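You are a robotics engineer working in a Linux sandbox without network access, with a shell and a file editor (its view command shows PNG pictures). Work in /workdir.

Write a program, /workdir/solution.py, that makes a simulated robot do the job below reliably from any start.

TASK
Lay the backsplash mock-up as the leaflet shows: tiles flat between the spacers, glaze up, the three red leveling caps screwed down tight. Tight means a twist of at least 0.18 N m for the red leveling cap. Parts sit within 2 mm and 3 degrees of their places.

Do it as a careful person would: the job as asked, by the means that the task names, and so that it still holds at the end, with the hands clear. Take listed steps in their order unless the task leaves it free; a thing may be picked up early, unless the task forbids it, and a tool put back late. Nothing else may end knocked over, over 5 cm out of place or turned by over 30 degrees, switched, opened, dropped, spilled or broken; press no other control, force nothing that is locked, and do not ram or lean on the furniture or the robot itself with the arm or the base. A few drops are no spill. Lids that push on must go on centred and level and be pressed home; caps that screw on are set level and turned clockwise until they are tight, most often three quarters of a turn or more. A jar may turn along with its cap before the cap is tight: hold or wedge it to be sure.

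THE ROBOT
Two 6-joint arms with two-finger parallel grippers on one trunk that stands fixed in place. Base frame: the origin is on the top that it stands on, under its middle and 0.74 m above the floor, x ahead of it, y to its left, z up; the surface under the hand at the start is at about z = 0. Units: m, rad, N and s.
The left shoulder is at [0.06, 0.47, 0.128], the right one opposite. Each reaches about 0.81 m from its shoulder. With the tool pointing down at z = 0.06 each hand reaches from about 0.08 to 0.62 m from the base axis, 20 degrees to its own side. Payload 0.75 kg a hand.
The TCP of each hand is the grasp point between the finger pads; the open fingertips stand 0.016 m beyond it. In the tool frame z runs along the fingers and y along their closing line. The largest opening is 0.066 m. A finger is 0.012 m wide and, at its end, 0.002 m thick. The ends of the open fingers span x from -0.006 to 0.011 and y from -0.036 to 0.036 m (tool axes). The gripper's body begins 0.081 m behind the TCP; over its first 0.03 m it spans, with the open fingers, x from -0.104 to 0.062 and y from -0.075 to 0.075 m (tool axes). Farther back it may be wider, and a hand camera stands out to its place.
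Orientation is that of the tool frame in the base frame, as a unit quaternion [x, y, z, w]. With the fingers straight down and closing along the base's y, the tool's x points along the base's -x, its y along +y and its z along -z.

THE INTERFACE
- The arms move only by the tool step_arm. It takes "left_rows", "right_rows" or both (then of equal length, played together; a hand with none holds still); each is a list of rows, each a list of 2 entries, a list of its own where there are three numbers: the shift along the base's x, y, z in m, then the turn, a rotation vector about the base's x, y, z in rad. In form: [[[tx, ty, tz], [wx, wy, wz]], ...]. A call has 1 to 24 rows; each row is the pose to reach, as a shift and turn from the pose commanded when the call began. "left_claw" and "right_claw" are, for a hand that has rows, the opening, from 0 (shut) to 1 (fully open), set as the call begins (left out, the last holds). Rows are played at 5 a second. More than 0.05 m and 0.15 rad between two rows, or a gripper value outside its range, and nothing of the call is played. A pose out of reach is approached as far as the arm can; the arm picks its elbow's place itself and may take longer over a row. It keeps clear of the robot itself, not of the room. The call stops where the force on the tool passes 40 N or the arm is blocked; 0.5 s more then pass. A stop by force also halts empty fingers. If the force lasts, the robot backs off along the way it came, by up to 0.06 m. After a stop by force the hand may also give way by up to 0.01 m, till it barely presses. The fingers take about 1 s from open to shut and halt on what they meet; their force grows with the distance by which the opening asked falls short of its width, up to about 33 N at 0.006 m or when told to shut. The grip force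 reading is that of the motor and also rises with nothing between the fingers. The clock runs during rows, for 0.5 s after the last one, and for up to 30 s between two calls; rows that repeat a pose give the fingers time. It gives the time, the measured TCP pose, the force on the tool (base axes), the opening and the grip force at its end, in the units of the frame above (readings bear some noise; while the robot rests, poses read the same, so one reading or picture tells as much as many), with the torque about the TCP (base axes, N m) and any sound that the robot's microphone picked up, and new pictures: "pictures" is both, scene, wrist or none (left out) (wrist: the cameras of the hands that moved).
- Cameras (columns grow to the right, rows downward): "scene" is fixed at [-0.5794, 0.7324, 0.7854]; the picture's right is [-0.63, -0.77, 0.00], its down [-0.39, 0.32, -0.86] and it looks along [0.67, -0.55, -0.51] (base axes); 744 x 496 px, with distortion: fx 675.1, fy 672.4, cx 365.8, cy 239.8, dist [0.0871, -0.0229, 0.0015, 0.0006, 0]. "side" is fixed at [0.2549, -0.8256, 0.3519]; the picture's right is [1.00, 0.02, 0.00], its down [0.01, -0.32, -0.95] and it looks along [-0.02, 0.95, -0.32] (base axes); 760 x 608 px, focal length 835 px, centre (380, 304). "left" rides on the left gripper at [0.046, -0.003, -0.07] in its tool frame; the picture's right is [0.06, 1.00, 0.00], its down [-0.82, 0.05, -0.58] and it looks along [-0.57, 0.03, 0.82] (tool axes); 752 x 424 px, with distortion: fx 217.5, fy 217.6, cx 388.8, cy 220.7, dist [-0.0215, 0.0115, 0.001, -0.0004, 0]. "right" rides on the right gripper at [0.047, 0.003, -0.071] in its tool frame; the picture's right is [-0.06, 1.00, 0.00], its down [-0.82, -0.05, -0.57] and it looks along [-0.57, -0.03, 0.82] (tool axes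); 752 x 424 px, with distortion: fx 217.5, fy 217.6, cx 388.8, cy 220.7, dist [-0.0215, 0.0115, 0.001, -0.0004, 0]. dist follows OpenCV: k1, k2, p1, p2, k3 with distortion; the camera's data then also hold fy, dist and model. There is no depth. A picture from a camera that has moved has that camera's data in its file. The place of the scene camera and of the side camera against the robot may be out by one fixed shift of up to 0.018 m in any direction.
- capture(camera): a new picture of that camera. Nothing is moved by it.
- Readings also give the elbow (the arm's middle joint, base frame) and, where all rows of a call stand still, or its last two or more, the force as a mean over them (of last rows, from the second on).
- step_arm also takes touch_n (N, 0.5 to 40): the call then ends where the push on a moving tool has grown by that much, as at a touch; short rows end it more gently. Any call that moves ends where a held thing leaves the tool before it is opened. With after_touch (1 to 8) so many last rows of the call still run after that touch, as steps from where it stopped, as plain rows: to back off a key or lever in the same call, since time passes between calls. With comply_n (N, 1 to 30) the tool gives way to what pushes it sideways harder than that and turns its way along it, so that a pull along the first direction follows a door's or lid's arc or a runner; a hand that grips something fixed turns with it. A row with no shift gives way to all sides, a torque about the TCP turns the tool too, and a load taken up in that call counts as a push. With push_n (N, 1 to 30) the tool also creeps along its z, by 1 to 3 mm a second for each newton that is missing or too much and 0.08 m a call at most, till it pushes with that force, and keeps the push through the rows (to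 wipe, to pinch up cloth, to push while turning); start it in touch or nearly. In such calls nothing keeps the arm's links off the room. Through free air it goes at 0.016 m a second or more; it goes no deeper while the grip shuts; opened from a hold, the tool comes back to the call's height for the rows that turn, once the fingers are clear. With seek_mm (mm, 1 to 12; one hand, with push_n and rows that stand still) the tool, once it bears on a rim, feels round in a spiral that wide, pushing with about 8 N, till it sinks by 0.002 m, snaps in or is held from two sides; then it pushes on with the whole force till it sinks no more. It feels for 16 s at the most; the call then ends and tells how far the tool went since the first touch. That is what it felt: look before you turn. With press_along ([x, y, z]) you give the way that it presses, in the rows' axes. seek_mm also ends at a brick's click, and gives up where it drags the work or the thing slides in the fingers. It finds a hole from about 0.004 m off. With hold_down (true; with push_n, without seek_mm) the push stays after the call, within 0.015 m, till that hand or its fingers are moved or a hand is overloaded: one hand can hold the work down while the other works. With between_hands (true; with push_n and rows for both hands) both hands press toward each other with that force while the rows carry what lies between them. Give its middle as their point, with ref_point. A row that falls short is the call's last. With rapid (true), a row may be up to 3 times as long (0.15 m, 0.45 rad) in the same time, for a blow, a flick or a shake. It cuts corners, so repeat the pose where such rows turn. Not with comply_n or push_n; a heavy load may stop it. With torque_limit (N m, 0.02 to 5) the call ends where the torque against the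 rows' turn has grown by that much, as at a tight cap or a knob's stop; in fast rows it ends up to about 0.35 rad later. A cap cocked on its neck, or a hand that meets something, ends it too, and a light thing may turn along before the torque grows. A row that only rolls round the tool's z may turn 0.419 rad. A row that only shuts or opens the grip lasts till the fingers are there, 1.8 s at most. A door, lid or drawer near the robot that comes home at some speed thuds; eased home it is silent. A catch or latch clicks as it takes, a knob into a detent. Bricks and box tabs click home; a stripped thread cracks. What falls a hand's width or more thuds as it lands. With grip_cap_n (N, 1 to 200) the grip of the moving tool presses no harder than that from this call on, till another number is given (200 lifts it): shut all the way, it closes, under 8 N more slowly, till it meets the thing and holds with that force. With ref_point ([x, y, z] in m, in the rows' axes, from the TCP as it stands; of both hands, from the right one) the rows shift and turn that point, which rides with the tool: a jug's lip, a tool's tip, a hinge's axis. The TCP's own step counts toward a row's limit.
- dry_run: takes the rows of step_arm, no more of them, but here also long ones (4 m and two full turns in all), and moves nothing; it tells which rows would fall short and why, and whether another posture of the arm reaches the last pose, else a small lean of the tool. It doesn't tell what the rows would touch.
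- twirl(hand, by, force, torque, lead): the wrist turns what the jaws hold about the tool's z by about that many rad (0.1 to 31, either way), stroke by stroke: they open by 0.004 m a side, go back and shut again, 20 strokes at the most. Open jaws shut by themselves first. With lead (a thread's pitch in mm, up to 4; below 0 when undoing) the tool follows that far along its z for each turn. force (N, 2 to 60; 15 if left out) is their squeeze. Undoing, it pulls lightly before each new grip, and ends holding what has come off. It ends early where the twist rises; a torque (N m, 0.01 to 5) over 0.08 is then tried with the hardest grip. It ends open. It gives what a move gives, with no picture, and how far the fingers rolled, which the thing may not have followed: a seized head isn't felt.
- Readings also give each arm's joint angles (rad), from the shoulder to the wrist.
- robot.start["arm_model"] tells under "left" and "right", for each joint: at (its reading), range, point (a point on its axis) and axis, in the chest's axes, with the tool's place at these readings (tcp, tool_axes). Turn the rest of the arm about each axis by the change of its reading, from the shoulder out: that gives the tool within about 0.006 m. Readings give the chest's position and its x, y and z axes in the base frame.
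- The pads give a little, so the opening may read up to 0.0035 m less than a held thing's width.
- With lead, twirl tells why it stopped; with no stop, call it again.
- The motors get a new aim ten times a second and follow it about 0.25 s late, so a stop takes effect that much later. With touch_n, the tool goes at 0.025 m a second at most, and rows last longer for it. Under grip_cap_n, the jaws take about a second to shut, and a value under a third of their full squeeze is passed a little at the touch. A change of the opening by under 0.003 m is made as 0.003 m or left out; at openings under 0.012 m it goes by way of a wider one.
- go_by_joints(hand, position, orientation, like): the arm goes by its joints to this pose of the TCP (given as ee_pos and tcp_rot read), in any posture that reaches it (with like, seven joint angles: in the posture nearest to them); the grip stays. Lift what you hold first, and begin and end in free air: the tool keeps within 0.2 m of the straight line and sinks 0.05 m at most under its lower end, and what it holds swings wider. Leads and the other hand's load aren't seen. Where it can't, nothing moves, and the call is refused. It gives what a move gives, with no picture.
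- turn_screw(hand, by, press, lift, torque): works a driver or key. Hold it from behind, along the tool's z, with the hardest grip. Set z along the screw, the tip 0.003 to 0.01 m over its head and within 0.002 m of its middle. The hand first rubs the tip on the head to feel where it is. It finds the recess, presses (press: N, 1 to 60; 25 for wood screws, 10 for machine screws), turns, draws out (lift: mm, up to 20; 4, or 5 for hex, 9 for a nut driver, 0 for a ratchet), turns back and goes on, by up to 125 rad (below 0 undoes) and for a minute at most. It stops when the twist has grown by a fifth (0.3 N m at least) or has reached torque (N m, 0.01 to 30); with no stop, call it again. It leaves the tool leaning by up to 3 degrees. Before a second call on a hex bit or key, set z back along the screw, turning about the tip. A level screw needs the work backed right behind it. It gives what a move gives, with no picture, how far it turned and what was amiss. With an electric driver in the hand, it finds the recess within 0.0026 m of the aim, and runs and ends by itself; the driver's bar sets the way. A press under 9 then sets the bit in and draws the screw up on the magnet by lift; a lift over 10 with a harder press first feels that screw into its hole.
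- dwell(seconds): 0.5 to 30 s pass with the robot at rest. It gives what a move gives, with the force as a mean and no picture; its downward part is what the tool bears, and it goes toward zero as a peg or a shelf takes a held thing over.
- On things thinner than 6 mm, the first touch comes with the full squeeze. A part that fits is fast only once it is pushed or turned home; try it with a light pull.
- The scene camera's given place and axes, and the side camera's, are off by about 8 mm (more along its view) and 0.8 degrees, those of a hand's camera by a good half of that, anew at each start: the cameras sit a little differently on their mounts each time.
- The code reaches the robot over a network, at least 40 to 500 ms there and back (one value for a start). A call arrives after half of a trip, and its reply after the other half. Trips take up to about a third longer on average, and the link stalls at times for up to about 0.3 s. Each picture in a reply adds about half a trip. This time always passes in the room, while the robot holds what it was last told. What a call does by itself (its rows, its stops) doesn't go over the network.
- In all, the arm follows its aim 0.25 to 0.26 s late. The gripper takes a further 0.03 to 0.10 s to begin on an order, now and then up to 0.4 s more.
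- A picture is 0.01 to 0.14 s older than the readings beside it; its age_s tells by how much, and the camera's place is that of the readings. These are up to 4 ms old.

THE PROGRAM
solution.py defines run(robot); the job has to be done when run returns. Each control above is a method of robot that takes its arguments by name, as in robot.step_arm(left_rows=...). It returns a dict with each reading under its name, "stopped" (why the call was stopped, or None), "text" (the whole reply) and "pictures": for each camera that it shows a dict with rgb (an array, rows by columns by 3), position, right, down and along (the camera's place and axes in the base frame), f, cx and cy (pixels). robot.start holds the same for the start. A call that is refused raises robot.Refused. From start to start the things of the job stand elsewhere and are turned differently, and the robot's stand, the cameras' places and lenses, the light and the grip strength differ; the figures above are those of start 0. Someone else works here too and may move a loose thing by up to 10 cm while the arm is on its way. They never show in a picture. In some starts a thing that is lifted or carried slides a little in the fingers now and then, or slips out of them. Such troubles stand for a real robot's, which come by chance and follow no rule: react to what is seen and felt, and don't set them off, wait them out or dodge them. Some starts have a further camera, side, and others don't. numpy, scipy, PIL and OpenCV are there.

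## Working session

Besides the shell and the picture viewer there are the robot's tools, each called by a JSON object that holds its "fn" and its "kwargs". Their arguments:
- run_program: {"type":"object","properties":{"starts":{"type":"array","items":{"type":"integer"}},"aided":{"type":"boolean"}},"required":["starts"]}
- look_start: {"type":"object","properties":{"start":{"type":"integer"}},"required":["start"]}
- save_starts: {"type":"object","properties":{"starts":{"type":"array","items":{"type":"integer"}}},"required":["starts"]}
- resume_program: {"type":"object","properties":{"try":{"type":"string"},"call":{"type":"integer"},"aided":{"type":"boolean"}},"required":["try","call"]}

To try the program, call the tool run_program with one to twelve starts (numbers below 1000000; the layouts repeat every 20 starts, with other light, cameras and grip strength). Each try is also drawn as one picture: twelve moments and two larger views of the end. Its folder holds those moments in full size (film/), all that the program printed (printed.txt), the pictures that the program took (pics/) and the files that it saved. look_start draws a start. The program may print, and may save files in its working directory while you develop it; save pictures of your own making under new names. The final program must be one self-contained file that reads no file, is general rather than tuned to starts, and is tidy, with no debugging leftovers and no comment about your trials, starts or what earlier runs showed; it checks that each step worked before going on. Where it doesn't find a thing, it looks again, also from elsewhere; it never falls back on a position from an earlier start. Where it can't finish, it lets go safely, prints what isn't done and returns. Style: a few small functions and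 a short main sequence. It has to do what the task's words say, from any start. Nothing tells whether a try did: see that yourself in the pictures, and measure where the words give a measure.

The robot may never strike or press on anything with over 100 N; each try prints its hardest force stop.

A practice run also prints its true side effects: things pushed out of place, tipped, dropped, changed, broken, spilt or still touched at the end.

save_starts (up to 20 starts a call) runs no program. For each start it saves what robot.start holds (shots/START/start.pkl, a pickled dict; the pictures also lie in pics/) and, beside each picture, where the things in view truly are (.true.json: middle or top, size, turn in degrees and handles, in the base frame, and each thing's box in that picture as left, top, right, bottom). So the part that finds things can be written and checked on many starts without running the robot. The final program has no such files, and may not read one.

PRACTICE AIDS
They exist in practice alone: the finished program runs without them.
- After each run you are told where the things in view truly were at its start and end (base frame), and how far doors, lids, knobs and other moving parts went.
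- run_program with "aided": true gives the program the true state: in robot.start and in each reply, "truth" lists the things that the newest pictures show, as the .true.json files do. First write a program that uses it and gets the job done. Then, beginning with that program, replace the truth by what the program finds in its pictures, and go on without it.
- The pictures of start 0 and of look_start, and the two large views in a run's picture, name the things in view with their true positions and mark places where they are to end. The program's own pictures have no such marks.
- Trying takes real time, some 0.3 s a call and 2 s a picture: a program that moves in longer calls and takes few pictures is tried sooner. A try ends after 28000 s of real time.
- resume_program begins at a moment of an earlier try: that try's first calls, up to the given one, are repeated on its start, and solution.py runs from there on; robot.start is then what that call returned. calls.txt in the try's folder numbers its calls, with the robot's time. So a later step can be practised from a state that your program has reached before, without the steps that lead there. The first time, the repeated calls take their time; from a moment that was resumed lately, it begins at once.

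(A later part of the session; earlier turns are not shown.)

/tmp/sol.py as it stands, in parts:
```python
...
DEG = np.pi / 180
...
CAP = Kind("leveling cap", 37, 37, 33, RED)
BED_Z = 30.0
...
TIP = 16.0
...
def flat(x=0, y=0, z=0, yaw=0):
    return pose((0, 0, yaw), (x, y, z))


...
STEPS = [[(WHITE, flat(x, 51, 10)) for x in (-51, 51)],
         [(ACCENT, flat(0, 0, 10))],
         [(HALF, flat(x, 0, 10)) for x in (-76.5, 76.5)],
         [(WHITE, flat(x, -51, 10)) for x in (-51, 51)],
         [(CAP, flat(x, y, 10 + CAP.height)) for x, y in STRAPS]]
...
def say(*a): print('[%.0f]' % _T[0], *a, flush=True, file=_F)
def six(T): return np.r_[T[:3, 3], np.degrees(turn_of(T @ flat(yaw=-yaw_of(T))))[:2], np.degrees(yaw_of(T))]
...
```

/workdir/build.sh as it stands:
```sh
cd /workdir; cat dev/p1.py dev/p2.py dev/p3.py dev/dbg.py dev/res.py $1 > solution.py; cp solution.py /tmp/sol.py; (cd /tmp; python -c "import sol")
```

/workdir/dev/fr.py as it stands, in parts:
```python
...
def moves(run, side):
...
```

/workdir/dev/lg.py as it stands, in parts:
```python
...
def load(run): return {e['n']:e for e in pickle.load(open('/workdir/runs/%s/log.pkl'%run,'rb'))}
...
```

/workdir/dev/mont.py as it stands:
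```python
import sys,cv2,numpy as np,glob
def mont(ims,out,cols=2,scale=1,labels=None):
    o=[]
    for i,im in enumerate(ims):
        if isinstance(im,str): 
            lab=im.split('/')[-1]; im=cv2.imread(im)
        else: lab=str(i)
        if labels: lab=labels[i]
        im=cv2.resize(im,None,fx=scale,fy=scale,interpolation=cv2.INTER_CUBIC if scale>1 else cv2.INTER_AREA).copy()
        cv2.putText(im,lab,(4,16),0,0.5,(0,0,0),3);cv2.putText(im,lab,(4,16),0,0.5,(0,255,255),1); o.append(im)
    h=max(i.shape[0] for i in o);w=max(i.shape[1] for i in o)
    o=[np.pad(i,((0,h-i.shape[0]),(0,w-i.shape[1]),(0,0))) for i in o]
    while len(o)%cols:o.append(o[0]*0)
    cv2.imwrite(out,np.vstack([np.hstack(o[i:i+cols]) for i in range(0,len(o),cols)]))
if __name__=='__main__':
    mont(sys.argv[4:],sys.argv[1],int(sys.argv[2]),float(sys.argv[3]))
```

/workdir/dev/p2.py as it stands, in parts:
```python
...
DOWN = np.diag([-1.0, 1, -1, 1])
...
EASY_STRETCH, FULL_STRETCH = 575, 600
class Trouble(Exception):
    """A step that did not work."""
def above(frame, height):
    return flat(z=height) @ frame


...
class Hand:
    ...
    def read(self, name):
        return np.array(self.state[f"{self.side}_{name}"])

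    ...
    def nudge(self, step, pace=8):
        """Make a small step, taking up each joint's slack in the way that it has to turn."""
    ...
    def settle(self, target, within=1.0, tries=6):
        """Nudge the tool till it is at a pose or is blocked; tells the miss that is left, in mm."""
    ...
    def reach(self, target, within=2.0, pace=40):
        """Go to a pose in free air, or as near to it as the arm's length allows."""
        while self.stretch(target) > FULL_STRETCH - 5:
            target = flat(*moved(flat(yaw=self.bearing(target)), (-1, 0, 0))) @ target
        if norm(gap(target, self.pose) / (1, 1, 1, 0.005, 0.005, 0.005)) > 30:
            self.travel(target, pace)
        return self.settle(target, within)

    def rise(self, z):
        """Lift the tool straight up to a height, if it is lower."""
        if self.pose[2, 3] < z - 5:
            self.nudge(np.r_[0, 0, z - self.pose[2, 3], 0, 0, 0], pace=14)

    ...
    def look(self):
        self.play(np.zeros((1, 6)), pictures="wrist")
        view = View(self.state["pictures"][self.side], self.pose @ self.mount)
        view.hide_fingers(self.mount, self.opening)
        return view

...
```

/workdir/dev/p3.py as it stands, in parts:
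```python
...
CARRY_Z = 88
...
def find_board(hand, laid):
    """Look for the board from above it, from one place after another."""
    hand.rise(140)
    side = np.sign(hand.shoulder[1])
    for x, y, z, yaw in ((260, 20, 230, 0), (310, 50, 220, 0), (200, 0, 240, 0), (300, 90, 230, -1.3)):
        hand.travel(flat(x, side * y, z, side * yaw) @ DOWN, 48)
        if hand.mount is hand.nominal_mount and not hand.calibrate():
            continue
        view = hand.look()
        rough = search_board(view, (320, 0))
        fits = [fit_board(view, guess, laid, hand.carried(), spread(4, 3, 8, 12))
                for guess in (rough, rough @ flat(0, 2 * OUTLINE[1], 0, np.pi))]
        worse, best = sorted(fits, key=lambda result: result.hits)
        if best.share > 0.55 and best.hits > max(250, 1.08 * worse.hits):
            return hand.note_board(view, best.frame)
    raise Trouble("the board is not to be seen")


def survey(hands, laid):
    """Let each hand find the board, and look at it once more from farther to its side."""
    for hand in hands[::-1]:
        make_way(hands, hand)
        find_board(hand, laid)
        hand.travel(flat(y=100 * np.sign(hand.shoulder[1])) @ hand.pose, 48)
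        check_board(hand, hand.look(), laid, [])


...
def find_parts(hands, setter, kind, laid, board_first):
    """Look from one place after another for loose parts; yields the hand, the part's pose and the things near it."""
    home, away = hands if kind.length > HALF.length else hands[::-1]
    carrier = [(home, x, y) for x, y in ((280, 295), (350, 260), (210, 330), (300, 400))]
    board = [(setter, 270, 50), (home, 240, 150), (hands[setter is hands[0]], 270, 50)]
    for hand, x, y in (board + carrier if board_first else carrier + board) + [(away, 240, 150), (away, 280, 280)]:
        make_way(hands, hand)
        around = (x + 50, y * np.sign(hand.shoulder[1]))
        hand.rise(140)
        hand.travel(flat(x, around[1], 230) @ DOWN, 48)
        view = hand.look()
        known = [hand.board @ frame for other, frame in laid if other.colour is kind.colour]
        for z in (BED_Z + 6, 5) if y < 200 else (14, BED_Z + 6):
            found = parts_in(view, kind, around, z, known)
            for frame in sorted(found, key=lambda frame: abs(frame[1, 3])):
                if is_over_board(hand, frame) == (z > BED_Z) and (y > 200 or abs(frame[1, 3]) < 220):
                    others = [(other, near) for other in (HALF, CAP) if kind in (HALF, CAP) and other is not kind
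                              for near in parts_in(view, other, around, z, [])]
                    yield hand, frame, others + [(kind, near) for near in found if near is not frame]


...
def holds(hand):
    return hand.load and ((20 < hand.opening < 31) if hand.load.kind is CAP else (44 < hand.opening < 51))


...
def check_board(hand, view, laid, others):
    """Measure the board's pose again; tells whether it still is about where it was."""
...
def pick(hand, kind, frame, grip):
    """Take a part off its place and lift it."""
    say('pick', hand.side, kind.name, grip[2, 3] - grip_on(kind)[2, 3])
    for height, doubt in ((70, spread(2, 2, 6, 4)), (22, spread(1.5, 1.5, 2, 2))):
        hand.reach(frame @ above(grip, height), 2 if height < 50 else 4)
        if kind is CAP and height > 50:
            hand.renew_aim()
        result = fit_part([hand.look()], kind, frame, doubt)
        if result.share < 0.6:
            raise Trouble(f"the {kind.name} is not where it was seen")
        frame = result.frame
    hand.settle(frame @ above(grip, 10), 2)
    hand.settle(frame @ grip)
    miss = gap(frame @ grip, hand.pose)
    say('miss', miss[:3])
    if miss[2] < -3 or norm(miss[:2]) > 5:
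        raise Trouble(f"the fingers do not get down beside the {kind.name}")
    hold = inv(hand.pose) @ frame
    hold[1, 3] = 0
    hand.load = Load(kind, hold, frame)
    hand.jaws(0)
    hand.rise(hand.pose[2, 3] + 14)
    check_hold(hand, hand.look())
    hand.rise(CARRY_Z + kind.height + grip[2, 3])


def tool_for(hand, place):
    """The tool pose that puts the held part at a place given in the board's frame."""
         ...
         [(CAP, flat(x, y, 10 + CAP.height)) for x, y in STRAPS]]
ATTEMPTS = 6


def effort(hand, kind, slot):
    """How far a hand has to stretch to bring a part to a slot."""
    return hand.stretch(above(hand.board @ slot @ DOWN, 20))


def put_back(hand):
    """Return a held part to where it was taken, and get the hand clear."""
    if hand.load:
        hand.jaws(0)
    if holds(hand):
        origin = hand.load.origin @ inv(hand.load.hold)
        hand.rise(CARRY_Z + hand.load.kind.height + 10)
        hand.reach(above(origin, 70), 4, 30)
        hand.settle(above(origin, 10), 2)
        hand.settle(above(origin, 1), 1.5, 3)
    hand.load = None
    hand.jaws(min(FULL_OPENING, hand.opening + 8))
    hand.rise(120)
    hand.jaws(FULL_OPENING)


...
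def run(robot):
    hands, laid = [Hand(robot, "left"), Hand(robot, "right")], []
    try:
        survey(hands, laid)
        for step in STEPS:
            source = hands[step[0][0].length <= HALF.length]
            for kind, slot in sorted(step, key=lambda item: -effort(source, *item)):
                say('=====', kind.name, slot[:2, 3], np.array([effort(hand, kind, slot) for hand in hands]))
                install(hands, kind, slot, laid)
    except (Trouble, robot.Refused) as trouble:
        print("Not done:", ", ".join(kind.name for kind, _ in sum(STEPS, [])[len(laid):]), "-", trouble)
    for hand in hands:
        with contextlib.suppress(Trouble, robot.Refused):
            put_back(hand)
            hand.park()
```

```bash
cd /workdir && for r in runs/01[5-9]* runs/02*; do grep -H -e "TROUBLE" $r/say.txt 2>/dev/null | grep -v "not in the fingers" | cut -c6-150; done
```

```text
015_start0/say.txt:[175] TROUBLE the white tile does not settle between its spacers
015_start0/say.txt:[377] TROUBLE the white tile does not settle between its spacers
015_start1/say.txt:[88] TROUBLE the fingers do not get down beside the white tile
015_start1/say.txt:[155] TROUBLE the white tile is not where it was seen
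015_start1/say.txt:[216] TROUBLE the white tile is not where it was seen
015_start1/say.txt:[280] TROUBLE the white tile is not where it was seen
015_start2/say.txt:[49] TROUBLE the white tile does not get down to its place
015_start2/say.txt:[278] TROUBLE the green accent tile does not get down to its place
015_start2/say.txt:[467] TROUBLE the green half tile does not get down to its place
015_start2/say.txt:[511] TROUBLE the fingers do not get down beside the green half tile
015_start2/say.txt:[546] TROUBLE the fingers do not get down beside the green half tile
015_start2/say.txt:[672] TROUBLE the white tile does not get down to its place
015_start2/say.txt:[733] TROUBLE the white tile does not get down to its place
015_start2/say.txt:[793] TROUBLE the white tile does not get down to its place
015_start2/say.txt:[851] TROUBLE the white tile does not get down to its place
015_start4/say.txt:[500] TROUBLE the white tile does not get down to its place
015_start4/say.txt:[537] TROUBLE the fingers do not get down beside the white tile
015_start4/say.txt:[592] TROUBLE the fingers do not get down beside the white tile
016_start1/say.txt:[60] TROUBLE the white tile does not get down to its place
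016_start4/say.txt:[88] TROUBLE the white tile has slipped in the fingers
019_start1/say.txt:[972] TROUBLE the leveling cap is not where it was seen
019_start1/say.txt:[988] TROUBLE the fingers have no room at the leveling cap
019_start10/say.txt:[245] TROUBLE the white tile does not settle between its spacers
019_start12/say.txt:[664] TROUBLE the fingers do not get down beside the leveling cap
019_start17/say.txt:[576] TROUBLE the fingers have no room at the white tile
019_start17/say.txt:[590] TROUBLE the fingers have no room at the white tile
019_start19/say.txt:[547] TROUBLE the fingers have no room at the white tile
019_start3/say.txt:[210] TROUBLE the white tile does not settle between its spacers
019_start8/say.txt:[327] TROUBLE the white tile does not settle between its spacers
021_start1/say.txt:[266] TROUBLE the white tile does not settle between its spacers
021_start3/say.txt:[642] TROUBLE there is no place to pass the white tile from hand to hand
021_start3/say.txt:[703] TROUBLE there is no place to pass the white tile from hand to hand
021_start3/say.txt:[765] TROUBLE there is no place to pass the white tile from hand to hand
021_start3/say.txt:[825] TROUBLE there is no place to pass the white tile from hand to hand
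022_start26/say.txt:[639] TROUBLE the fingers do not get down beside the white tile
022_start29/say.txt:[512] TROUBLE the green half tile does not settle between its spacers
022_start29/say.txt:[662] TROUBLE the green half tile does not settle between its spacers
022_start29/say.txt:[816] TROUBLE the green half tile does not settle between its spacers
022_start29/say.txt:[969] TROUBLE the green half tile does not settle between its spacers
022_start33/say.txt:[47] TROUBLE the board is not where it was
022_start33/say.txt:[123] TROUBLE the board is not where it was
022_start33/say.txt:[198] TROUBLE the board is not where it was
022_start33/say.txt:[276] TROUBLE the board is not where it was
022_start36/say.txt:[881] TROUBLE the leveling cap is not where it was seen
023_start22/say.txt:[504] TROUBLE the green half tile does not settle between its spacers
023_start32/say.txt:[247] TROUBLE the board is not where it was
023_start32/say.txt:[845] TROUBLE the green half tile does not settle between its spacers
023_start32/say.txt:[1251] TROUBLE the leveling cap is not where it was seen
023_start33/say.txt:[171] TROUBLE the left arm was stopped: stopped in row 7 (left hand): the held thing left the tool; the commanded pose is now
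023_start33/say.txt:[1154] TROUBLE the leveling cap is not where it was seen
023_start39/say.txt:[663] TROUBLE the green half tile does not settle between its spacers
024_start21/say.txt:[82] TROUBLE the white tile is not where it was seen
024_start22/say.txt:[813] TROUBLE the leveling cap is not where it was seen
024_start32/say.txt:[595] TROUBLE the left arm was stopped: stopped in row 7 (left hand): the held thing left the tool; the commanded pose is now
024_start46/say.txt:[553] TROUBLE the white tile is not where it was seen
024_start46/say.txt:[619] TROUBLE the white tile is not where it was seen
024_start46/say.txt:[673] TROUBLE the white tile does not get down to its place
024_start48/say.txt:[198] TROUBLE the white tile is not where it was seen
025_start56/say.txt:[706] TROUBLE the leveling cap is not where it was seen
025_start57/say.txt:[611] TROUBLE the green half tile is not where it was seen
025_start59/say.txt:[1003] TROUBLE the leveling cap is not where it was seen
026_start21/say.txt:[834] TROUBLE the leveling cap is not where it was seen
026_start64/say.txt:[938] TROUBLE the leveling cap is not where it was seen
026_start66/say.txt:[865] TROUBLE the leveling cap is not where it was seen
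```

```bash
cd /workdir && for r in runs/026_start{21,42,46,57,65}; do echo $r; grep -e "===== lev" -e " started " -e " turned " -e "\] twist " $r/say.txt | sed -e 's/\[[0-9]*\] //' | cut -c1-110 | head -24; done
```

```text
runs/026_start21
===== leveling cap [-51.0 -25.5] [505.1 610.4]
started [  -1.2   -1.9    6.0   -0.2   -0.3 -112.6] twist 0.07 26.1
turned [  -0.6   -0.1    1.5   -0.1    0.1 -112.5] twist 0.05 25.8
turned [  -0.1   -0.0    2.2   -0.3    0.4 -112.7] twist 0.03 25.6
turned [-1.4 -0.8  2.1  0.3 -0.2 -9.7] twist -0.24 25.8
twist 0.32 26.4 roll 148.8
twist 0.25 26.4 roll 147.9
twist 0.27 26.4 roll 146.7
twist 0.24 26.4 roll 144.9
twist 0.15 26.200000000000003 roll 143.3
twist 0.17 26.1 roll 140.9
twist 0.18 26.0 roll 138.3
twist 0.25 26.0 roll 137.0
twist 0.27 25.8 roll 135.7
twist 0.26 25.6 roll 134.5
twist 0.39 25.6 roll 134.1
turned [ -0.5  -0.4   1.3   0.6   0.1 171.0] twist 0.39 25.6
===== leveling cap [ 0.0 25.5] [573.8 590.3]
started [  -1.5   -1.2    5.4    0.7   -1.0 -111.6] twist 0.05 25.8
turned [  -0.2    0.6    6.4    0.0    0.1 -111.3] twist 0.05 25.6
turned [   0.9    1.0    3.4    0.2    0.2 -111.8] twist 0.02 25.6
turned [-2.7 -1.9 -0.3 -0.2  0.2 -4.8] twist -0.20 26.0
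twist 0.07 26.1 roll 148.4
twist 0.18 26.0 roll 146.0
runs/026_start42
===== leveling cap [-51.0 -25.5] [575.6 593.5]
started [ -0.6  -0.7   5.7   0.2  -0.1 -23.1] twist -0.00 25.7
turned [ -0.0  -0.6   4.5  -0.2   0.1 -23.0] twist 0.03 25.7
turned [ -1.7  -0.1   4.0   0.1  -0.0 -23.0] twist 0.03 25.7
turned [-0.2 -2.7  3.3 -0.3 -0.1 88.1] twist -0.22 25.8
twist 0.29 25.7 roll 148.6
twist 0.27 25.7 roll 147.4
twist 0.39 25.7 roll 146.9
turned [ -0.3  -0.6   0.4   0.0   0.3 -86.8] twist 0.39 25.7
===== leveling cap [ 51.0 -25.5] [521.0 553.6]
started [ -0.4   0.3   5.0   0.1  -0.2 103.0] twist 0.02 25.7
turned [ -0.2   0.5   4.1   0.4  -0.0 101.8] twist 0.03 25.7
turned [  0.0   0.4   1.3   0.3  -0.0 101.7] twist 0.02 25.7
turned [   0.3    0.4   -0.2    0.1   -0.4 -147.4] twist -0.28 25.8
twist 0.16 26.0 roll 147.6
twist 0.30 25.8 roll 146.1
twist 0.31 25.8 roll 145.2
twist 0.32 25.8 roll 144.5
twist 0.38 25.8 roll 143.8
turned [ 0.9  1.0  0.2 -0.2  0.0 35.6] twist 0.38 25.8
===== leveling cap [ 0.0 25.5] [587.6 527.5]
started [ 0.1  0.6  3.3 -0.0  0.2 95.1] twist 0.04 25.7
turned [ 0.1  0.2  7.2 -0.4 -0.0 95.0] twist 0.09 25.7
turned [-0.3  0.4 -0.5  0.1 -0.2 94.5] twist 0.05 25.7
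runs/026_start46
===== leveling cap [-51.0 -25.5] [523.2 583.9]
started [  -0.5   -1.4    6.5   -0.3    0.1 -118.5] twist 0.03 26.5
turned [  -0.1    1.3    4.7    0.4    0.2 -118.4] twist 0.04 26.5
turned [  -0.1   -0.4    0.0    0.1   -0.3 -117.7] twist 0.03 26.5
turned [  0.2   0.1  -0.8  -0.3  -0.2 -20.4] twist -0.36 25.8
twist 0.48 26.200000000000003 roll 149.4
turned [  -0.5    0.4   -0.0    0.1   -0.3 -179.5] twist 0.48 26.200000000000003
===== leveling cap [ 0.0 25.5] [589.9 565.5]
started [ 1.1  0.2  3.1  0.2 -0.5  5.9] twist 0.04 25.8
turned [ 2.7 -0.9  5.3  0.2 -0.1  5.3] twist 0.01 25.8
turned [-0.6  0.2  2.2 -0.3 -0.6  5.5] twist -0.00 25.8
turned [  0.8  -1.0   2.1   0.4   0.2 119.6] twist -0.24 25.8
twist 0.35 25.8 roll 148.3
turned [  0.3  -0.3   0.9   0.5   0.1 -56.1] twist 0.35 25.8
===== leveling cap [ 51.0 -25.5] [608.0 496.4]
started [ 0.7  0.2  5.9 -0.9 -0.1  8.0] twist 0.08 26.200000000000003
turned [-0.5 -0.4  3.7 -0.1 -0.3  9.0] twist 0.06 25.8
turned [0.6 0.3 2.6 0.0 0.1 8.4] twist 0.02 26.200000000000003
turned [ 0.1 -0.4  1.3  0.2 -0.3  9.1] twist 0.00 25.8
turned [ -1.2   2.9   1.4   0.5   0.2 -67.6] twist -0.30 25.8
twist 0.26 26.200000000000003 roll 148.5
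twist 0.15 25.8 roll 146.8
twist 0.23 25.8 roll 144.8
twist 0.28 25.8 roll 143.6
runs/026_start57
===== leveling cap [ 0.0 25.5] [569.2 539.9]
started [ -0.0  -1.3   8.2  -0.2   0.7 -67.8] twist 0.02 25.7
turned [  0.6  -0.9   3.9  -0.2   0.2 -67.7] twist 0.00 25.7
turned [  0.7  -0.8   0.8  -0.4   0.2 -67.3] twist 0.06 25.7
turned [-0.3 -0.4  1.0 -0.8  0.3 41.9] twist -0.24 25.8
twist 0.19 25.9 roll 147.9
twist 0.22 25.8 roll 146.0
twist 0.25 25.8 roll 144.6
twist 0.24 25.7 roll 143.4
twist 0.30 25.7 roll 142.2
twist 0.31 25.7 roll 141.6
twist 0.37 25.7 roll 140.7
turned [   0.2   -0.2    1.5    0.4   -0.1 -137.5] twist 0.37 25.7
===== leveling cap [ 51.0 -25.5] [638.6 500.1]
started [  0.3  -0.8   6.6  -0.5   0.7 -74.7] twist 0.00 25.7
turned [  0.1   0.1   4.3  -0.4   0.2 -75.0] twist 0.03 25.7
turned [  0.1   0.3   1.3  -0.1   0.3 -75.4] twist 0.03 25.7
turned [-0.0 -0.8 -0.3 -0.6  0.2 32.6] twist -0.25 25.8
twist 0.21 26.200000000000003 roll 148.0
twist 0.16 26.200000000000003 roll 146.1
twist 0.20 25.9 roll 143.9
twist 0.25 25.8 roll 142.0
twist 0.26 25.8 roll 141.2
twist 0.32 25.7 roll 140.3
runs/026_start65
===== leveling cap [-51.0 -25.5] [574.9 582.3]
started [ 0.1 -0.1  3.7 -0.4  0.2 97.7] twist 0.03 26.5
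turned [ 0.5 -1.5  4.7 -0.3 -0.1 98.2] twist 0.05 26.1
turned [-1.9  4.7  2.4  0.7 -0.3 97.6] twist 0.07 26.5
turned [   1.5    0.6    0.4    0.0   -0.1 -170.5] twist -0.18 25.9
twist 0.33 26.3 roll 148.2
turned [ 0.8  0.5 -1.4 -0.1 -0.1 36.2] twist 0.33 26.3
===== leveling cap [ 51.0 -25.5] [513.4 553.6]
started [  0.4   0.4   4.4  -0.3  -0.3 109.3] twist -0.00 25.7
turned [  0.7   0.6   4.6  -0.0   0.1 109.3] twist -0.01 25.7
turned [  1.6   0.5   2.5  -0.1   0.2 109.1] twist 0.06 25.7
turned [   2.2    1.9    1.6    0.7   -0.1 -139.2] twist -0.18 25.9
twist 0.23 25.7 roll 149.3
twist 0.35 25.7 roll 148.0
turned [ 0.7  0.3  0.2 -0.2 -0.2 45.9] twist 0.35 25.7
===== leveling cap [ 0.0 25.5] [581.3 515.6]
started [ -0.3   1.0   6.4   0.6  -0.6 101.6] twist 0.02 26.3
turned [  0.3  -0.1   4.7  -0.4   0.2 101.8] twist 0.08 25.9
turned [  0.6   0.1   4.1  -0.4   0.1 101.4] twist 0.06 25.9
turned [   2.2    2.1    1.4    0.6   -0.5 -140.8] twist -0.14 25.9
twist 0.42 25.9 roll 149.7
turned [-0.1  0.1  0.4 -0.4  0.2 40.7] twist 0.42 25.9
```

```bash
cd /workdir && cat dev/lg.py; python - <<'EOF'
import json,glob,sys
sys.path.insert(0,'/tmp')
import numpy as np
for n in range(20):
    th={}
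    for f in glob.glob('/workdir/shots/%d/pics/*.true.json'%n):
        d=json.load(open(f)); d=d['things'] if isinstance(d,dict) and 'things' in d else d
        for t in d:
            th.setdefault(t['name'],t)
    def s(k):
        t=th.get(k)
        return '%s %s'%(np.round(t['centre'][:2],3).tolist(),t.get('yaw')) if t else '-'
    print(n,'board',s('tile backer board'),'| wide',s('wide tile carrier'),'| small',s('small tile carrier'),'| leaflet',s('tile leaflet'),[k for k in th if not any(w in k for w in ('tile','cap'))])
EOF
```

```text
import sys,pickle,importlib.util,cv2,numpy as np
src=open('/workdir/dev/p1.py').read()+open('/workdir/dev/p2.py').read()+open('/workdir/dev/p3.py').read()
exec(compile(src,'sol','exec'))
sys.path.insert(0,'/workdir/dev')
from mont import mont
np.set_printoptions(suppress=True, linewidth=200, precision=1, floatmode='fixed')
def say(*a): pass
def six(T): return np.r_[T[:3, 3], np.degrees(turn_of(T @ flat(yaw=-yaw_of(T))))[:2], np.degrees(yaw_of(T))]
KINDS={k.name:k for k in (WHITE,ACCENT,HALF,CAP)}
def load(run): return {e['n']:e for e in pickle.load(open('/workdir/runs/%s/log.pkl'%run,'rb'))}
def view_of(e):
    p=dict(e['pic']);p['rgb']=cv2.imdecode(p['rgb'],1);v=View(p,e['pose']@e['mount']);v.hide_fingers(e['mount'],e['opening']);v.raw=p['rgb'];return v
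def zoom(v,centre,items=(),half=45,sc=7):
    c=v.pixels(moved(inv(v.camera),centre)).round().astype(int)
    im=cv2.copyMakeBorder(v.raw[:,:,::-1],200,200,200,200,0)[c[1]-half+200:c[1]+half+200,c[0]-half+200:c[0]+half+200]
    im=cv2.resize(im,None,fx=sc,fy=sc,interpolation=cv2.INTER_CUBIC)
    for pts,col in items:
        for u in v.pixels(moved(inv(v.camera),pts)):
            cv2.circle(im,tuple(np.round(((u-c+half+.5)*sc-.5)*16).astype(int)),20,col,-1,cv2.LINE_AA,4)
    return im
def circle(T,r,z,n=40):
    a=np.arange(n)*2*np.pi/n;return moved(T,np.c_[r*np.cos(a),r*np.sin(a),z+0*a])
def things(e):
    t=e['truth'];return t['things'] if isinstance(t,dict) else t
0 board [0.29, 0.007] -94.0 | wide [0.306, 0.304] -92.0 | small [0.306, -0.279] -96.0 | leaflet [0.56, -0.038] -86.0 ['orange crew t-shirt']
1 board [0.329, 0.011] -93.0 | wide [0.35, 0.3] -90.0 | small [0.329, -0.291] -97.0 | leaflet [0.583, 0.024] -90.0 ['orange crew t-shirt']
2 board [0.317, -0.005] 176.0 | wide [0.358, 0.295] -91.0 | small [0.339, -0.275] -86.0 | leaflet [0.609, 0.056] -88.0 ['orange crew t-shirt']
3 board [0.352, 0.003] -83.0 | wide [0.35, 0.3] -90.0 | small [0.337, -0.296] -79.0 | leaflet [0.605, -0.019] -91.0 ['orange crew t-shirt']
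4 board [0.31, 0.003] -89.0 | wide [0.357, 0.305] -88.0 | small [0.34, -0.28] -90.0 | leaflet [0.601, 0.049] -91.0 ['orange crew t-shirt']
5 board [0.295, -0.005] 169.0 | wide [0.358, 0.3] -90.0 | small [0.32, -0.312] -80.0 | leaflet [0.601, 0.023] -88.0 ['orange crew t-shirt']
6 board [0.324, -0.01] -91.0 | wide [0.35, 0.3] -90.0 | small [0.332, -0.297] -85.0 | leaflet [0.593, 0.007] -88.0 ['orange crew t-shirt']
7 board [0.298, -0.008] 173.0 | wide [0.349, 0.296] -93.0 | small [0.351, -0.274] -81.0 | leaflet [0.596, -0.025] -88.0 ['orange crew t-shirt']
8 board [0.311, 0.004] -168.0 | wide [0.355, 0.303] -87.0 | small [0.33, -0.285] -81.0 | leaflet [0.605, -0.016] -88.0 ['orange crew t-shirt']
9 board [0.325, 0.018] -90.0 | wide [0.361, 0.304] -92.0 | small [0.344, -0.288] -88.0 | leaflet [0.623, 0.041] -90.0 ['orange crew t-shirt']
10 board [0.334, 0.006] 2.0 | wide [0.35, 0.3] -90.0 | small [0.345, -0.271] -81.0 | leaflet [0.619, -0.003] -89.0 ['orange crew t-shirt']
11 board [0.292, 0.017] -92.0 | wide [0.35, 0.3] -90.0 | small [0.338, -0.291] -91.0 | leaflet [0.594, -0.005] -94.0 ['orange crew t-shirt']
12 board [0.331, -0.009] 173.0 | wide [0.351, 0.297] -88.0 | small [0.33, -0.281] -88.0 | leaflet [0.606, 0.02] -91.0 ['orange crew t-shirt']
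13 board [0.304, 0.023] 177.0 | wide [0.35, 0.3] -90.0 | small [0.358, -0.282] -94.0 | leaflet [0.607, -0.004] -85.0 ['orange crew t-shirt']
14 board [0.324, 0.034] 3.0 | wide [0.336, 0.349] -98.0 | small [0.346, -0.223] -86.0 | leaflet [0.601, 0.099] -94.0 ['orange crew t-shirt']
15 board [0.335, 0.005] -93.0 | wide [0.35, 0.3] -90.0 | small [0.338, -0.29] -94.0 | leaflet [0.592, -0.041] -93.0 ['orange crew t-shirt']
16 board [0.318, 0.018] -2.0 | wide [0.337, 0.295] -99.0 | small [0.336, -0.257] -108.0 | leaflet [0.606, 0.024] -96.0 ['orange crew t-shirt']
17 board [0.29, -0.046] -19.0 | wide [0.347, 0.255] -87.0 | small [0.348, -0.332] -92.0 | leaflet [0.612, -0.073] -94.0 ['orange crew t-shirt']
18 board [0.314, -0.016] 179.0 | wide [0.346, 0.303] -96.0 | small [0.352, -0.291] -92.0 | leaflet [0.597, 0.006] -92.0 ['orange crew t-shirt']
19 board [0.32, -0.043] -85.0 | wide [0.345, 0.253] -90.0 | small [0.346, -0.333] -89.0 | leaflet [0.607, -0.005] -94.0 ['orange crew t-shirt']
```

```bash
cd /workdir && cat > dev/reach.py <<'EOF'
exec(open('/workdir/dev/lg.py').read())
import json,glob
for n in range(20):
    th={}
    for f in glob.glob('/workdir/shots/%d/pics/*.true.json'%n):
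        d=json.load(open(f)); d=d['things'] if isinstance(d,dict) and 'things' in d else d
        for t in d: th.setdefault(t['name'],t)
    b=th['tile backer board'];B=flat(*np.array(b['centre'][:2])*1000,30,b['yaw']*DEG)@flat(0,4.75)
    out=[]
    for kind,slot in sum(STEPS,[]):
        p=(B@slot)[:3,3]+(0,0,200+(9 if kind is not CAP else 28))
        out.append(min(norm(p-(60,s*470,128)) for s in (1,-1)))
    print(n,b['centre'][:2],b['yaw'],np.round(out),round(max(out)))
EOF
python dev/reach.py; grep -h "=====" runs/02[3-6]*/say.txt | sed -e 's/.*=====//' | awk '{gsub(/[\[\]]/," "); a=$(NF-1); b=$NF; m=(a<b?a:b); print m, $0}' | sort -n | tail -12
```

```text
0 [0.29, 0.007] -94.0 [521.0 522.0 533.0 471.0 477.0 466.0 481.0 560.0 494.0 505.0] 560
1 [0.329, 0.011] -93.0 [539.0 548.0 548.0 488.0 501.0 480.0 500.0 576.0 508.0 525.0] 576
2 [0.317, -0.005] 176.0 [521.0 475.0 541.0 577.0 514.0 546.0 489.0 533.0 579.0 526.0] 579
3 [0.352, 0.003] -83.0 [547.0 569.0 566.0 500.0 516.0 500.0 502.0 590.0 525.0 532.0] 590
4 [0.31, 0.003] -89.0 [529.0 536.0 545.0 481.0 487.0 479.0 484.0 571.0 505.0 511.0] 571
5 [0.295, -0.005] 169.0 [500.0 471.0 530.0 556.0 506.0 542.0 478.0 522.0 574.0 513.0] 574
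6 [0.324, -0.01] -91.0 [550.0 532.0 546.0 500.0 483.0 496.0 479.0 572.0 523.0 506.0] 572
7 [0.298, -0.008] 173.0 [504.0 467.0 529.0 560.0 508.0 542.0 483.0 521.0 574.0 519.0] 574
8 [0.311, 0.004] -168.0 [545.0 477.0 546.0 573.0 502.0 517.0 487.0 542.0 554.0 526.0] 573
9 [0.325, 0.018] -90.0 [528.0 555.0 540.0 478.0 507.0 473.0 503.0 567.0 500.0 530.0] 567
10 [0.334, 0.006] 2.0 [481.0 533.0 548.0 517.0 588.0 498.0 555.0 541.0 534.0 587.0] 588
11 [0.292, 0.017] -92.0 [512.0 534.0 525.0 462.0 488.0 458.0 490.0 552.0 486.0 514.0] 552
12 [0.331, -0.009] 173.0 [523.0 479.0 544.0 578.0 519.0 561.0 498.0 536.0 592.0 533.0] 592
13 [0.304, 0.023] 177.0 [537.0 494.0 527.0 570.0 493.0 516.0 460.0 550.0 549.0 497.0] 570
14 [0.324, 0.034] 3.0 [453.0 505.0 520.0 489.0 559.0 518.0 572.0 513.0 536.0 580.0] 580
15 [0.335, 0.005] -93.0 [547.0 547.0 556.0 496.0 499.0 488.0 498.0 584.0 516.0 523.0] 584
16 [0.318, 0.018] -2.0 [463.0 519.0 530.0 495.0 574.0 504.0 550.0 524.0 541.0 584.0] 584
17 [0.29, -0.046] -19.0 [504.0 561.0 502.0 496.0 519.0 447.0 465.0 541.0 488.0 504.0] 561
18 [0.314, -0.016] 179.0 [515.0 463.0 530.0 570.0 499.0 550.0 499.0 523.0 583.0 536.0] 583
19 [0.32, -0.043] -85.0 [566.0 512.0 517.0 521.0 460.0 525.0 448.0 547.0 548.0 479.0] 566
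582.9  green half tile  -76.5   0.0   582.9 597.0 
583.3  leveling cap  -51.0 -25.5   583.3 608.3 
585.9  leveling cap  -51.0 -25.5   585.9 599.4 
587.8  leveling cap   51.0 -25.5   603.3 587.8 
588.7  leveling cap   51.0 -25.5   606.2 588.7 
589.9  green half tile  -76.5   0.0   611.3 589.9 
590.9  green half tile  -76.5   0.0   609.5 590.9 
593.1  leveling cap   0.0 25.5   593.1 596.7 
593.4  green half tile  76.5  0.0   593.4 616.0 
593.6  green half tile  76.5  0.0   593.6 614.3 
594.3  leveling cap   0.0 25.5   594.3 598.4 
595.5  green half tile  -76.5   0.0   608.8 595.5 
```

```bash
cd /workdir && python - <<'EOF'
import pickle,numpy as np,glob
np.set_printoptions(suppress=True,precision=4,linewidth=200)
s=pickle.load(open('shots/0/start.pkl','rb'));m=s['arm_model']['left']
for k in m: print(k,np.array(m[k]))
P=np.array(m['point'])*1000
print([np.linalg.norm(P[i+1]-P[i]) for i in range(6)])
import re
st=[int(x) for f in glob.glob('runs/02[3-6]*/moves.txt') for x in re.findall(r' st(\d+)',open(f).read())]
print(np.bincount(st)[585:])
EOF
```

```text
at [0.9137 0.3194 0.     1.1608 0.0003 1.6785 0.9072]
range [[-3.0543  3.0543]
 [-1.8151  1.2217]
 [ 0.      0.    ]
 [ 0.0349  3.1067]
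 [-3.0543  3.0543]
 [-1.8326  2.1991]
 [-3.0543  3.0543]]
point [[ 0.06    0.47   -0.048 ]
 [ 0.06    0.47    0.    ]
 [ 0.06    0.47    0.    ]
 [ 0.1521  0.3506  0.2662]
 [ 0.2737  0.1929  0.2842]
 [ 0.3346  0.1141  0.2933]
 [ 0.3334  0.1155  0.1885]]
axis [[ 0.      0.     -1.    ]
 [ 0.7918  0.6108  0.    ]
 [ 0.      0.      0.    ]
 [ 0.7918  0.6108  0.    ]
 [-0.6083  0.7886 -0.0904]
 [ 0.7918  0.6108 -0.0004]
 [ 0.0107 -0.0133  0.9999]]
slides [False False False False False False False]
tcp [0.3325 0.1167 0.0936]
tool_axes [[-0.9999  0.0057  0.01  ]
 [ 0.0058  0.9999  0.0133]
 [-0.01    0.0133 -0.9999]]
[np.float64(48.0), np.float64(0.0), np.float64(305.9431483135388), np.float64(199.94961865430002), np.float64(100.00529985955745), np.float64(104.81622011883468)]
[63 69 85 61 66 88 63 50 37 33 21 26 32 18 23 21 23 35  9  9  4  2  1  2  0  2  0  5]
```

```bash
cd /workdir && python - <<'EOF'
p='dev/p3.py';s=open(p).read()
s=s.replace('''    hand.rise(140)
    side = np.sign(hand.shoulder[1])
    for x, y, z, yaw in''','''    hand.rise(140)
    side, hand.sighting = np.sign(hand.shoulder[1]), None
    for x, y, z, yaw in''')
s=s.replace('''else (14, BED_Z + 6):''','''else (14, BED_Z + 6, 2):''')
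s=s.replace('''    hand.rise(CARRY_Z + kind.height + grip[2, 3])
''','''    hand.rise(CARRY_Z + kind.height + grip[2, 3])
    if hand.state["stopped"] or not holds(hand):
        raise Trouble(f"the {kind.name} does not come up with the hand")
''')
s=s.replace('''ATTEMPTS = 6
''','''PARTS = sum(STEPS, [])
ATTEMPTS = 6
''')
s=s.replace("sum(STEPS, [])[len(laid):]","PARTS[len(laid):]")
s=s.replace('''def put_back(hand):
''','''def pull_board(hand, distance):
    """Pull the board toward the robot, with the open fingertips behind its near trim."""
    spots = [flat(yaw=quarter * np.pi / 2) @ flat(-62 if quarter % 2 else -88, 0, TIP + 1.5) for quarter in range(4)]
    tool = min(spots, key=lambda spot: (hand.board @ spot)[0, 3]) @ DOWN
    for height in (70, 20):
        hand.reach(hand.board @ above(tool, height), 3)
        if not check_board(hand, hand.look(), [], []):
            return
    hand.settle(hand.board @ tool)
    say('behind', six(inv(hand.board @ tool) @ hand.pose))
    hand.nudge(np.r_[-distance - 5, 0, 0, 0, 0, 0], pace=3)
    say('pulled', six(inv(hand.board @ tool) @ hand.pose), hand.read('contact_force'))
    hand.nudge(np.r_[5, 0, 8, 0, 0, 0])


def bring_within_reach(hands):
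    """Where a slot lies beyond both arms, draw the board some three centimetres nearer."""
    first = hands[0].board
    for _ in range(3):
        farthest = max(min(effort(hand, *part) for hand in hands) for part in PARTS)
        come = norm((hands[0].board - first)[:2, 3])
        say('farthest', farthest, 'come', come)
        if farthest < FULL_STRETCH - 5 or come > 25:
            return
        pull_board(hands[0], 32 - come)
        survey(hands, [])


def put_back(hand):
''')
s=s.replace('''        survey(hands, laid)
        for step in STEPS:''','''        survey(hands, laid)
        bring_within_reach(hands)
        for step in STEPS:''')
open(p,'w').write(s)
EOF
cat > dev/far.py <<'EOF'

# ======== dev: push the board away first
_bwr = bring_within_reach
def bring_within_reach(hands):
    hand = hands[0]
    far = max(min(effort(h, *part) for h in hands) for part in PARTS)
    dist = (610 - far) / 0.6
    spots = [flat(yaw=quarter * np.pi / 2) @ flat(-85 if quarter % 2 else -111, 0, TIP + 1.5) for quarter in range(4)]
    tool = min(spots, key=lambda spot: (hand.board @ spot)[0, 3]) @ DOWN
    for height in (70, 20):
        hand.reach(hand.board @ above(tool, height), 3); check_board(hand, hand.look(), [], [])
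    hand.settle(hand.board @ tool)
    hand.nudge(np.r_[dist + 6, 0, 0, 0, 0, 0], pace=3)
    say('shoved', dist, six(inv(hand.board @ tool) @ hand.pose), hand.read('contact_force'))
    hand.nudge(np.r_[-5, 0, 8, 0, 0, 0])
    survey(hands, [])
    _bwr(hands)
    raise Trouble('dev stop')
EOF
sh build.sh dev/far.py
```

```text
(no output)
```

{"fn": "run_program", "kwargs": {"starts": [70,72,63,76], "aided": true}}

```text
start 70: the program ran to its end; ended at 66 s after 39 calls; force stops 0; side effects: none; picture: runs/027_start70/film.png
truly, at the start (base frame, m): tile backer board middle [0.334, 0.006, 0.032], turned 2.0 degrees; white field tile middle [0.268, 0.366, 0.021], turned -90.0 degrees; white field tile middle [0.268, 0.234, 0.021], turned -90.0 degrees; white field tile middle [0.35, 0.234, 0.021], turned -90.0 degrees; white field tile middle [0.432, 0.366, 0.021], turned -90.0 degrees; green accent tile middle [0.35, 0.366, 0.021], turned -90.0 degrees; green half tile middle [0.392, -0.232, 0.021], turned 15.0 degrees; green half tile middle [0.391, -0.307, 0.021], turned -81.0 degrees; red leveling cap middle [0.29, -0.206, 0.026], turned -81.0 degrees; red leveling cap middle [0.301, -0.277, 0.026], turned -81.0 degrees; red leveling cap middle [0.311, -0.348, 0.026], turned -81.0 degrees; small tile carrier middle [0.345, -0.271, 0.008], turned -81.0 degrees; black accent tile middle [0.432, 0.234, 0.021], turned -90.0 degrees; wide tile carrier middle [0.35, 0.3, 0.008], turned -90.0 degrees; tile leaflet middle [0.619, -0.003, 0.133], turned -89.0 degrees; orange crew t-shirt middle [0.557, -0.418, 0.044], its own corners (two of the hem, then the upper outer ends) [[0.463, -0.425, 0.003], [0.567, -0.399, 0.002], [0.476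, -0.546, 0.012], [0.488, -0.358, 0.001]], the middle of its top edge [0.667, -0.449, 0.005], 12% lying open
truly, at the end (base frame, m): tile backer board middle [0.335, 0.006, 0.032], turned 2.0 degrees; white field tile middle [0.268, 0.366, 0.021], turned -90.0 degrees; white field tile middle [0.268, 0.234, 0.021], turned -90.0 degrees; white field tile middle [0.35, 0.234, 0.021], turned -90.0 degrees; white field tile middle [0.432, 0.366, 0.021], turned -90.0 degrees; green accent tile middle [0.35, 0.366, 0.021], turned -90.0 degrees; green half tile middle [0.392, -0.232, 0.021], turned 15.0 degrees; green half tile middle [0.391, -0.307, 0.021], turned -81.0 degrees; red leveling cap middle [0.29, -0.206, 0.026], turned -81.0 degrees; red leveling cap middle [0.301, -0.277, 0.026], turned -81.0 degrees; red leveling cap middle [0.311, -0.348, 0.026], turned -81.0 degrees; wide tile carrier middle [0.35, 0.3, 0.008], turned -90.0 degrees; small tile carrier middle [0.345, -0.271, 0.008], turned -81.0 degrees; black accent tile middle [0.432, 0.234, 0.021], turned -90.0 degrees; orange crew t-shirt middle [0.557, -0.418, 0.044], its own corners (two of the hem, then the upper outer ends) [[0.463, -0.425, 0.003], [0.567, -0.399, 0.002], [0.476, -0.546, 0.012], [0.488, -0.358, 0.001]], the middle of its top edge [0.667, -0.449, 0.005], 12% lying open
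Not done: white tile, white tile, green accent tile, green half tile, green half tile, white tile, white tile, leveling cap, leveling cap, leveling cap - dev stop

start 72: the program ran to its end; ended at 67 s after 43 calls; force stops 0; side effects: none; picture: runs/027_start72/film.png
truly, at the start (base frame, m): tile backer board middle [0.331, -0.009, 0.032], turned 173.0 degrees; white field tile middle [0.267, 0.36, 0.021], turned -88.0 degrees; white field tile middle [0.271, 0.228, 0.021], turned -88.0 degrees; white field tile middle [0.353, 0.231, 0.021], turned -88.0 degrees; white field tile middle [0.431, 0.365, 0.021], turned -88.0 degrees; green accent tile middle [0.349, 0.363, 0.021], turned -88.0 degrees; green half tile middle [0.368, -0.237, 0.021], turned -88.0 degrees; green half tile middle [0.371, -0.323, 0.021], turned -88.0 degrees; red leveling cap middle [0.283, -0.21, 0.026], turned -88.0 degrees; red leveling cap middle [0.285, -0.282, 0.026], turned -88.0 degrees; red leveling cap middle [0.286, -0.354, 0.026], turned -88.0 degrees; black accent tile middle [0.435, 0.233, 0.021], turned -88.0 degrees; small tile carrier middle [0.33, -0.281, 0.008], turned -88.0 degrees; wide tile carrier middle [0.351, 0.297, 0.008], turned -88.0 degrees; tile leaflet middle [0.606, 0.02, 0.133], turned -91.0 degrees; orange crew t-shirt middle [0.557, -0.418, 0.044], its own corners (two of the hem, then the upper outer ends) [[0.463, -0.425, 0.003], [0.567, -0.399, 0.002], [0.476, -0.546, 0.012], [0.488, -0.358, 0.001]], the middle of its top edge [0.667, -0.449, 0.005], 12% lying open
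truly, at the end (base frame, m): tile backer board middle [0.335, -0.011, 0.032], turned 173.0 degrees; white field tile middle [0.267, 0.36, 0.021], turned -88.0 degrees; white field tile middle [0.271, 0.228, 0.021], turned -88.0 degrees; white field tile middle [0.353, 0.231, 0.021], turned -88.0 degrees; white field tile middle [0.431, 0.365, 0.021], turned -88.0 degrees; green accent tile middle [0.349, 0.363, 0.021], turned -88.0 degrees; green half tile middle [0.368, -0.237, 0.021], turned -88.0 degrees; green half tile middle [0.371, -0.323, 0.021], turned -88.0 degrees; red leveling cap middle [0.283, -0.21, 0.026], turned -88.0 degrees; red leveling cap middle [0.285, -0.282, 0.026], turned -88.0 degrees; red leveling cap middle [0.286, -0.354, 0.026], turned -88.0 degrees; small tile carrier middle [0.33, -0.281, 0.008], turned -88.0 degrees; wide tile carrier middle [0.351, 0.297, 0.008], turned -88.0 degrees; black accent tile middle [0.435, 0.233, 0.021], turned -88.0 degrees; orange crew t-shirt middle [0.557, -0.418, 0.044], its own corners (two of the hem, then the upper outer ends) [[0.463, -0.425, 0.003], [0.567, -0.399, 0.002], [0.476, -0.546, 0.012], [0.488, -0.358, 0.001]], the middle of its top edge [0.667, -0.449, 0.005], 12% lying open; tile leaflet middle [0.606, 0.02, 0.133], turned -91.0 degrees
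Not done: white tile, white tile, green accent tile, green half tile, green half tile, white tile, white tile, leveling cap, leveling cap, leveling cap - dev stop

start 63: the program ran to its end; ended at 118 s after 58 calls; force stops 0; side effects: none; picture: runs/027_start63/film.png
truly, at the start (base frame, m): tile backer board middle [0.352, 0.003, 0.032], turned -83.0 degrees; white field tile middle [0.268, 0.366, 0.021], turned -90.0 degrees; white field tile middle [0.268, 0.234, 0.021], turned -90.0 degrees; white field tile middle [0.35, 0.234, 0.021], turned -90.0 degrees; white field tile middle [0.432, 0.366, 0.021], turned -90.0 degrees; green accent tile middle [0.35, 0.366, 0.021], turned -90.0 degrees; green half tile middle [0.349, -0.238, 0.021], turned 118.0 degrees; green half tile middle [0.385, -0.331, 0.021], turned -79.0 degrees; red leveling cap middle [0.278, -0.235, 0.026], turned -79.0 degrees; red leveling cap middle [0.293, -0.305, 0.026], turned -79.0 degrees; red leveling cap middle [0.324, -0.361, 0.026], turned -15.0 degrees; black accent tile middle [0.432, 0.234, 0.021], turned -90.0 degrees; small tile carrier middle [0.337, -0.296, 0.008], turned -79.0 degrees; wide tile carrier middle [0.35, 0.3, 0.008], turned -90.0 degrees; tile leaflet middle [0.605, -0.019, 0.133], turned -91.0 degrees; orange crew t-shirt middle [0.557, -0.418, 0.044], its own corners (two of the hem, then the upper outer ends) [[0.463, -0.425, 0.003], [0.567, -0.399, 0.002], [0.476, -0.546, 0.012], [0.488, -0.358, 0.001]], the middle of its top edge [0.667, -0.449, 0.005], 12% lying open
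truly, at the end (base frame, m): tile backer board middle [0.35, 0.004, 0.032], turned -82.0 degrees; white field tile middle [0.268, 0.366, 0.021], turned -90.0 degrees; white field tile middle [0.268, 0.234, 0.021], turned -90.0 degrees; white field tile middle [0.35, 0.234, 0.021], turned -90.0 degrees; white field tile middle [0.432, 0.366, 0.021], turned -90.0 degrees; green accent tile middle [0.35, 0.366, 0.021], turned -90.0 degrees; green half tile middle [0.349, -0.238, 0.021], turned 118.0 degrees; green half tile middle [0.385, -0.331, 0.021], turned -79.0 degrees; red leveling cap middle [0.278, -0.235, 0.026], turned -79.0 degrees; red leveling cap middle [0.293, -0.305, 0.026], turned -79.0 degrees; red leveling cap middle [0.324, -0.361, 0.026], turned -15.0 degrees; small tile carrier middle [0.337, -0.296, 0.008], turned -79.0 degrees; wide tile carrier middle [0.35, 0.3, 0.008], turned -90.0 degrees; black accent tile middle [0.432, 0.234, 0.021], turned -90.0 degrees; orange crew t-shirt middle [0.557, -0.418, 0.044], its own corners (two of the hem, then the upper outer ends) [[0.463, -0.425, 0.003], [0.567, -0.399, 0.002], [0.476, -0.546, 0.012], [0.488, -0.358, 0.001]], the middle of its top edge [0.667, -0.449, 0.005], 12% lying open; tile leaflet middle [0.605, -0.019, 0.133], turned -91.0 degrees
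Not done: white tile, white tile, green accent tile, green half tile, green half tile, white tile, white tile, leveling cap, leveling cap, leveling cap - dev stop

start 76: the program ran to its end; ended at 73 s after 44 calls; force stops 0; side effects: none; picture: runs/027_start76/film.png
truly, at the start (base frame, m): tile backer board middle [0.318, 0.018, 0.032], turned -2.0 degrees; white field tile middle [0.267, 0.373, 0.021], turned -99.0 degrees; white field tile middle [0.246, 0.243, 0.021], turned -99.0 degrees; white field tile middle [0.327, 0.23, 0.021], turned -99.0 degrees; white field tile middle [0.429, 0.347, 0.021], turned -99.0 degrees; green accent tile middle [0.348, 0.36, 0.021], turned -99.0 degrees; green half tile middle [0.39, -0.244, 0.021], turned -6.0 degrees; green half tile middle [0.361, -0.31, 0.021], turned -108.0 degrees; red leveling cap middle [0.333, -0.181, 0.026], turned 173.0 degrees; red leveling cap middle [0.293, -0.243, 0.026], turned -108.0 degrees; red leveling cap middle [0.272, -0.312, 0.026], turned -108.0 degrees; small tile carrier middle [0.336, -0.257, 0.008], turned -108.0 degrees; black accent tile middle [0.408, 0.217, 0.021], turned -99.0 degrees; wide tile carrier middle [0.337, 0.295, 0.008], turned -99.0 degrees; tile leaflet middle [0.606, 0.024, 0.133], turned -96.0 degrees; orange crew t-shirt middle [0.557, -0.418, 0.044], its own corners (two of the hem, then the upper outer ends) [[0.463, -0.425, 0.003], [0.567, -0.399, 0.002], [0.476, -0.546, 0.012], [0.488, -0.358, 0.001]], the middle of its top edge [0.667, -0.449, 0.005], 12% lying open
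truly, at the end (base frame, m): tile backer board middle [0.321, 0.017, 0.032], turned -3.0 degrees; white field tile middle [0.267, 0.373, 0.021], turned -99.0 degrees; white field tile middle [0.246, 0.243, 0.021], turned -99.0 degrees; white field tile middle [0.327, 0.23, 0.021], turned -99.0 degrees; white field tile middle [0.429, 0.347, 0.021], turned -99.0 degrees; green accent tile middle [0.348, 0.36, 0.021], turned -99.0 degrees; green half tile middle [0.39, -0.244, 0.021], turned -6.0 degrees; green half tile middle [0.361, -0.31, 0.021], turned -108.0 degrees; red leveling cap middle [0.333, -0.181, 0.026], turned 173.0 degrees; red leveling cap middle [0.293, -0.243, 0.026], turned -108.0 degrees; red leveling cap middle [0.272, -0.312, 0.026], turned -108.0 degrees; wide tile carrier middle [0.337, 0.295, 0.008], turned -99.0 degrees; small tile carrier middle [0.336, -0.257, 0.008], turned -108.0 degrees; black accent tile middle [0.408, 0.217, 0.021], turned -99.0 degrees; orange crew t-shirt middle [0.557, -0.418, 0.044], its own corners (two of the hem, then the upper outer ends) [[0.463, -0.425, 0.003], [0.567, -0.399, 0.002], [0.476, -0.546, 0.012], [0.488, -0.358, 0.001]], the middle of its top edge [0.667, -0.449, 0.005], 12% lying open; tile leaflet middle [0.606, 0.024, 0.133], turned -96.0 degrees
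Not done: white tile, white tile, green accent tile, green half tile, green half tile, white tile, white tile, leveling cap, leveling cap, leveling cap - dev stop
```

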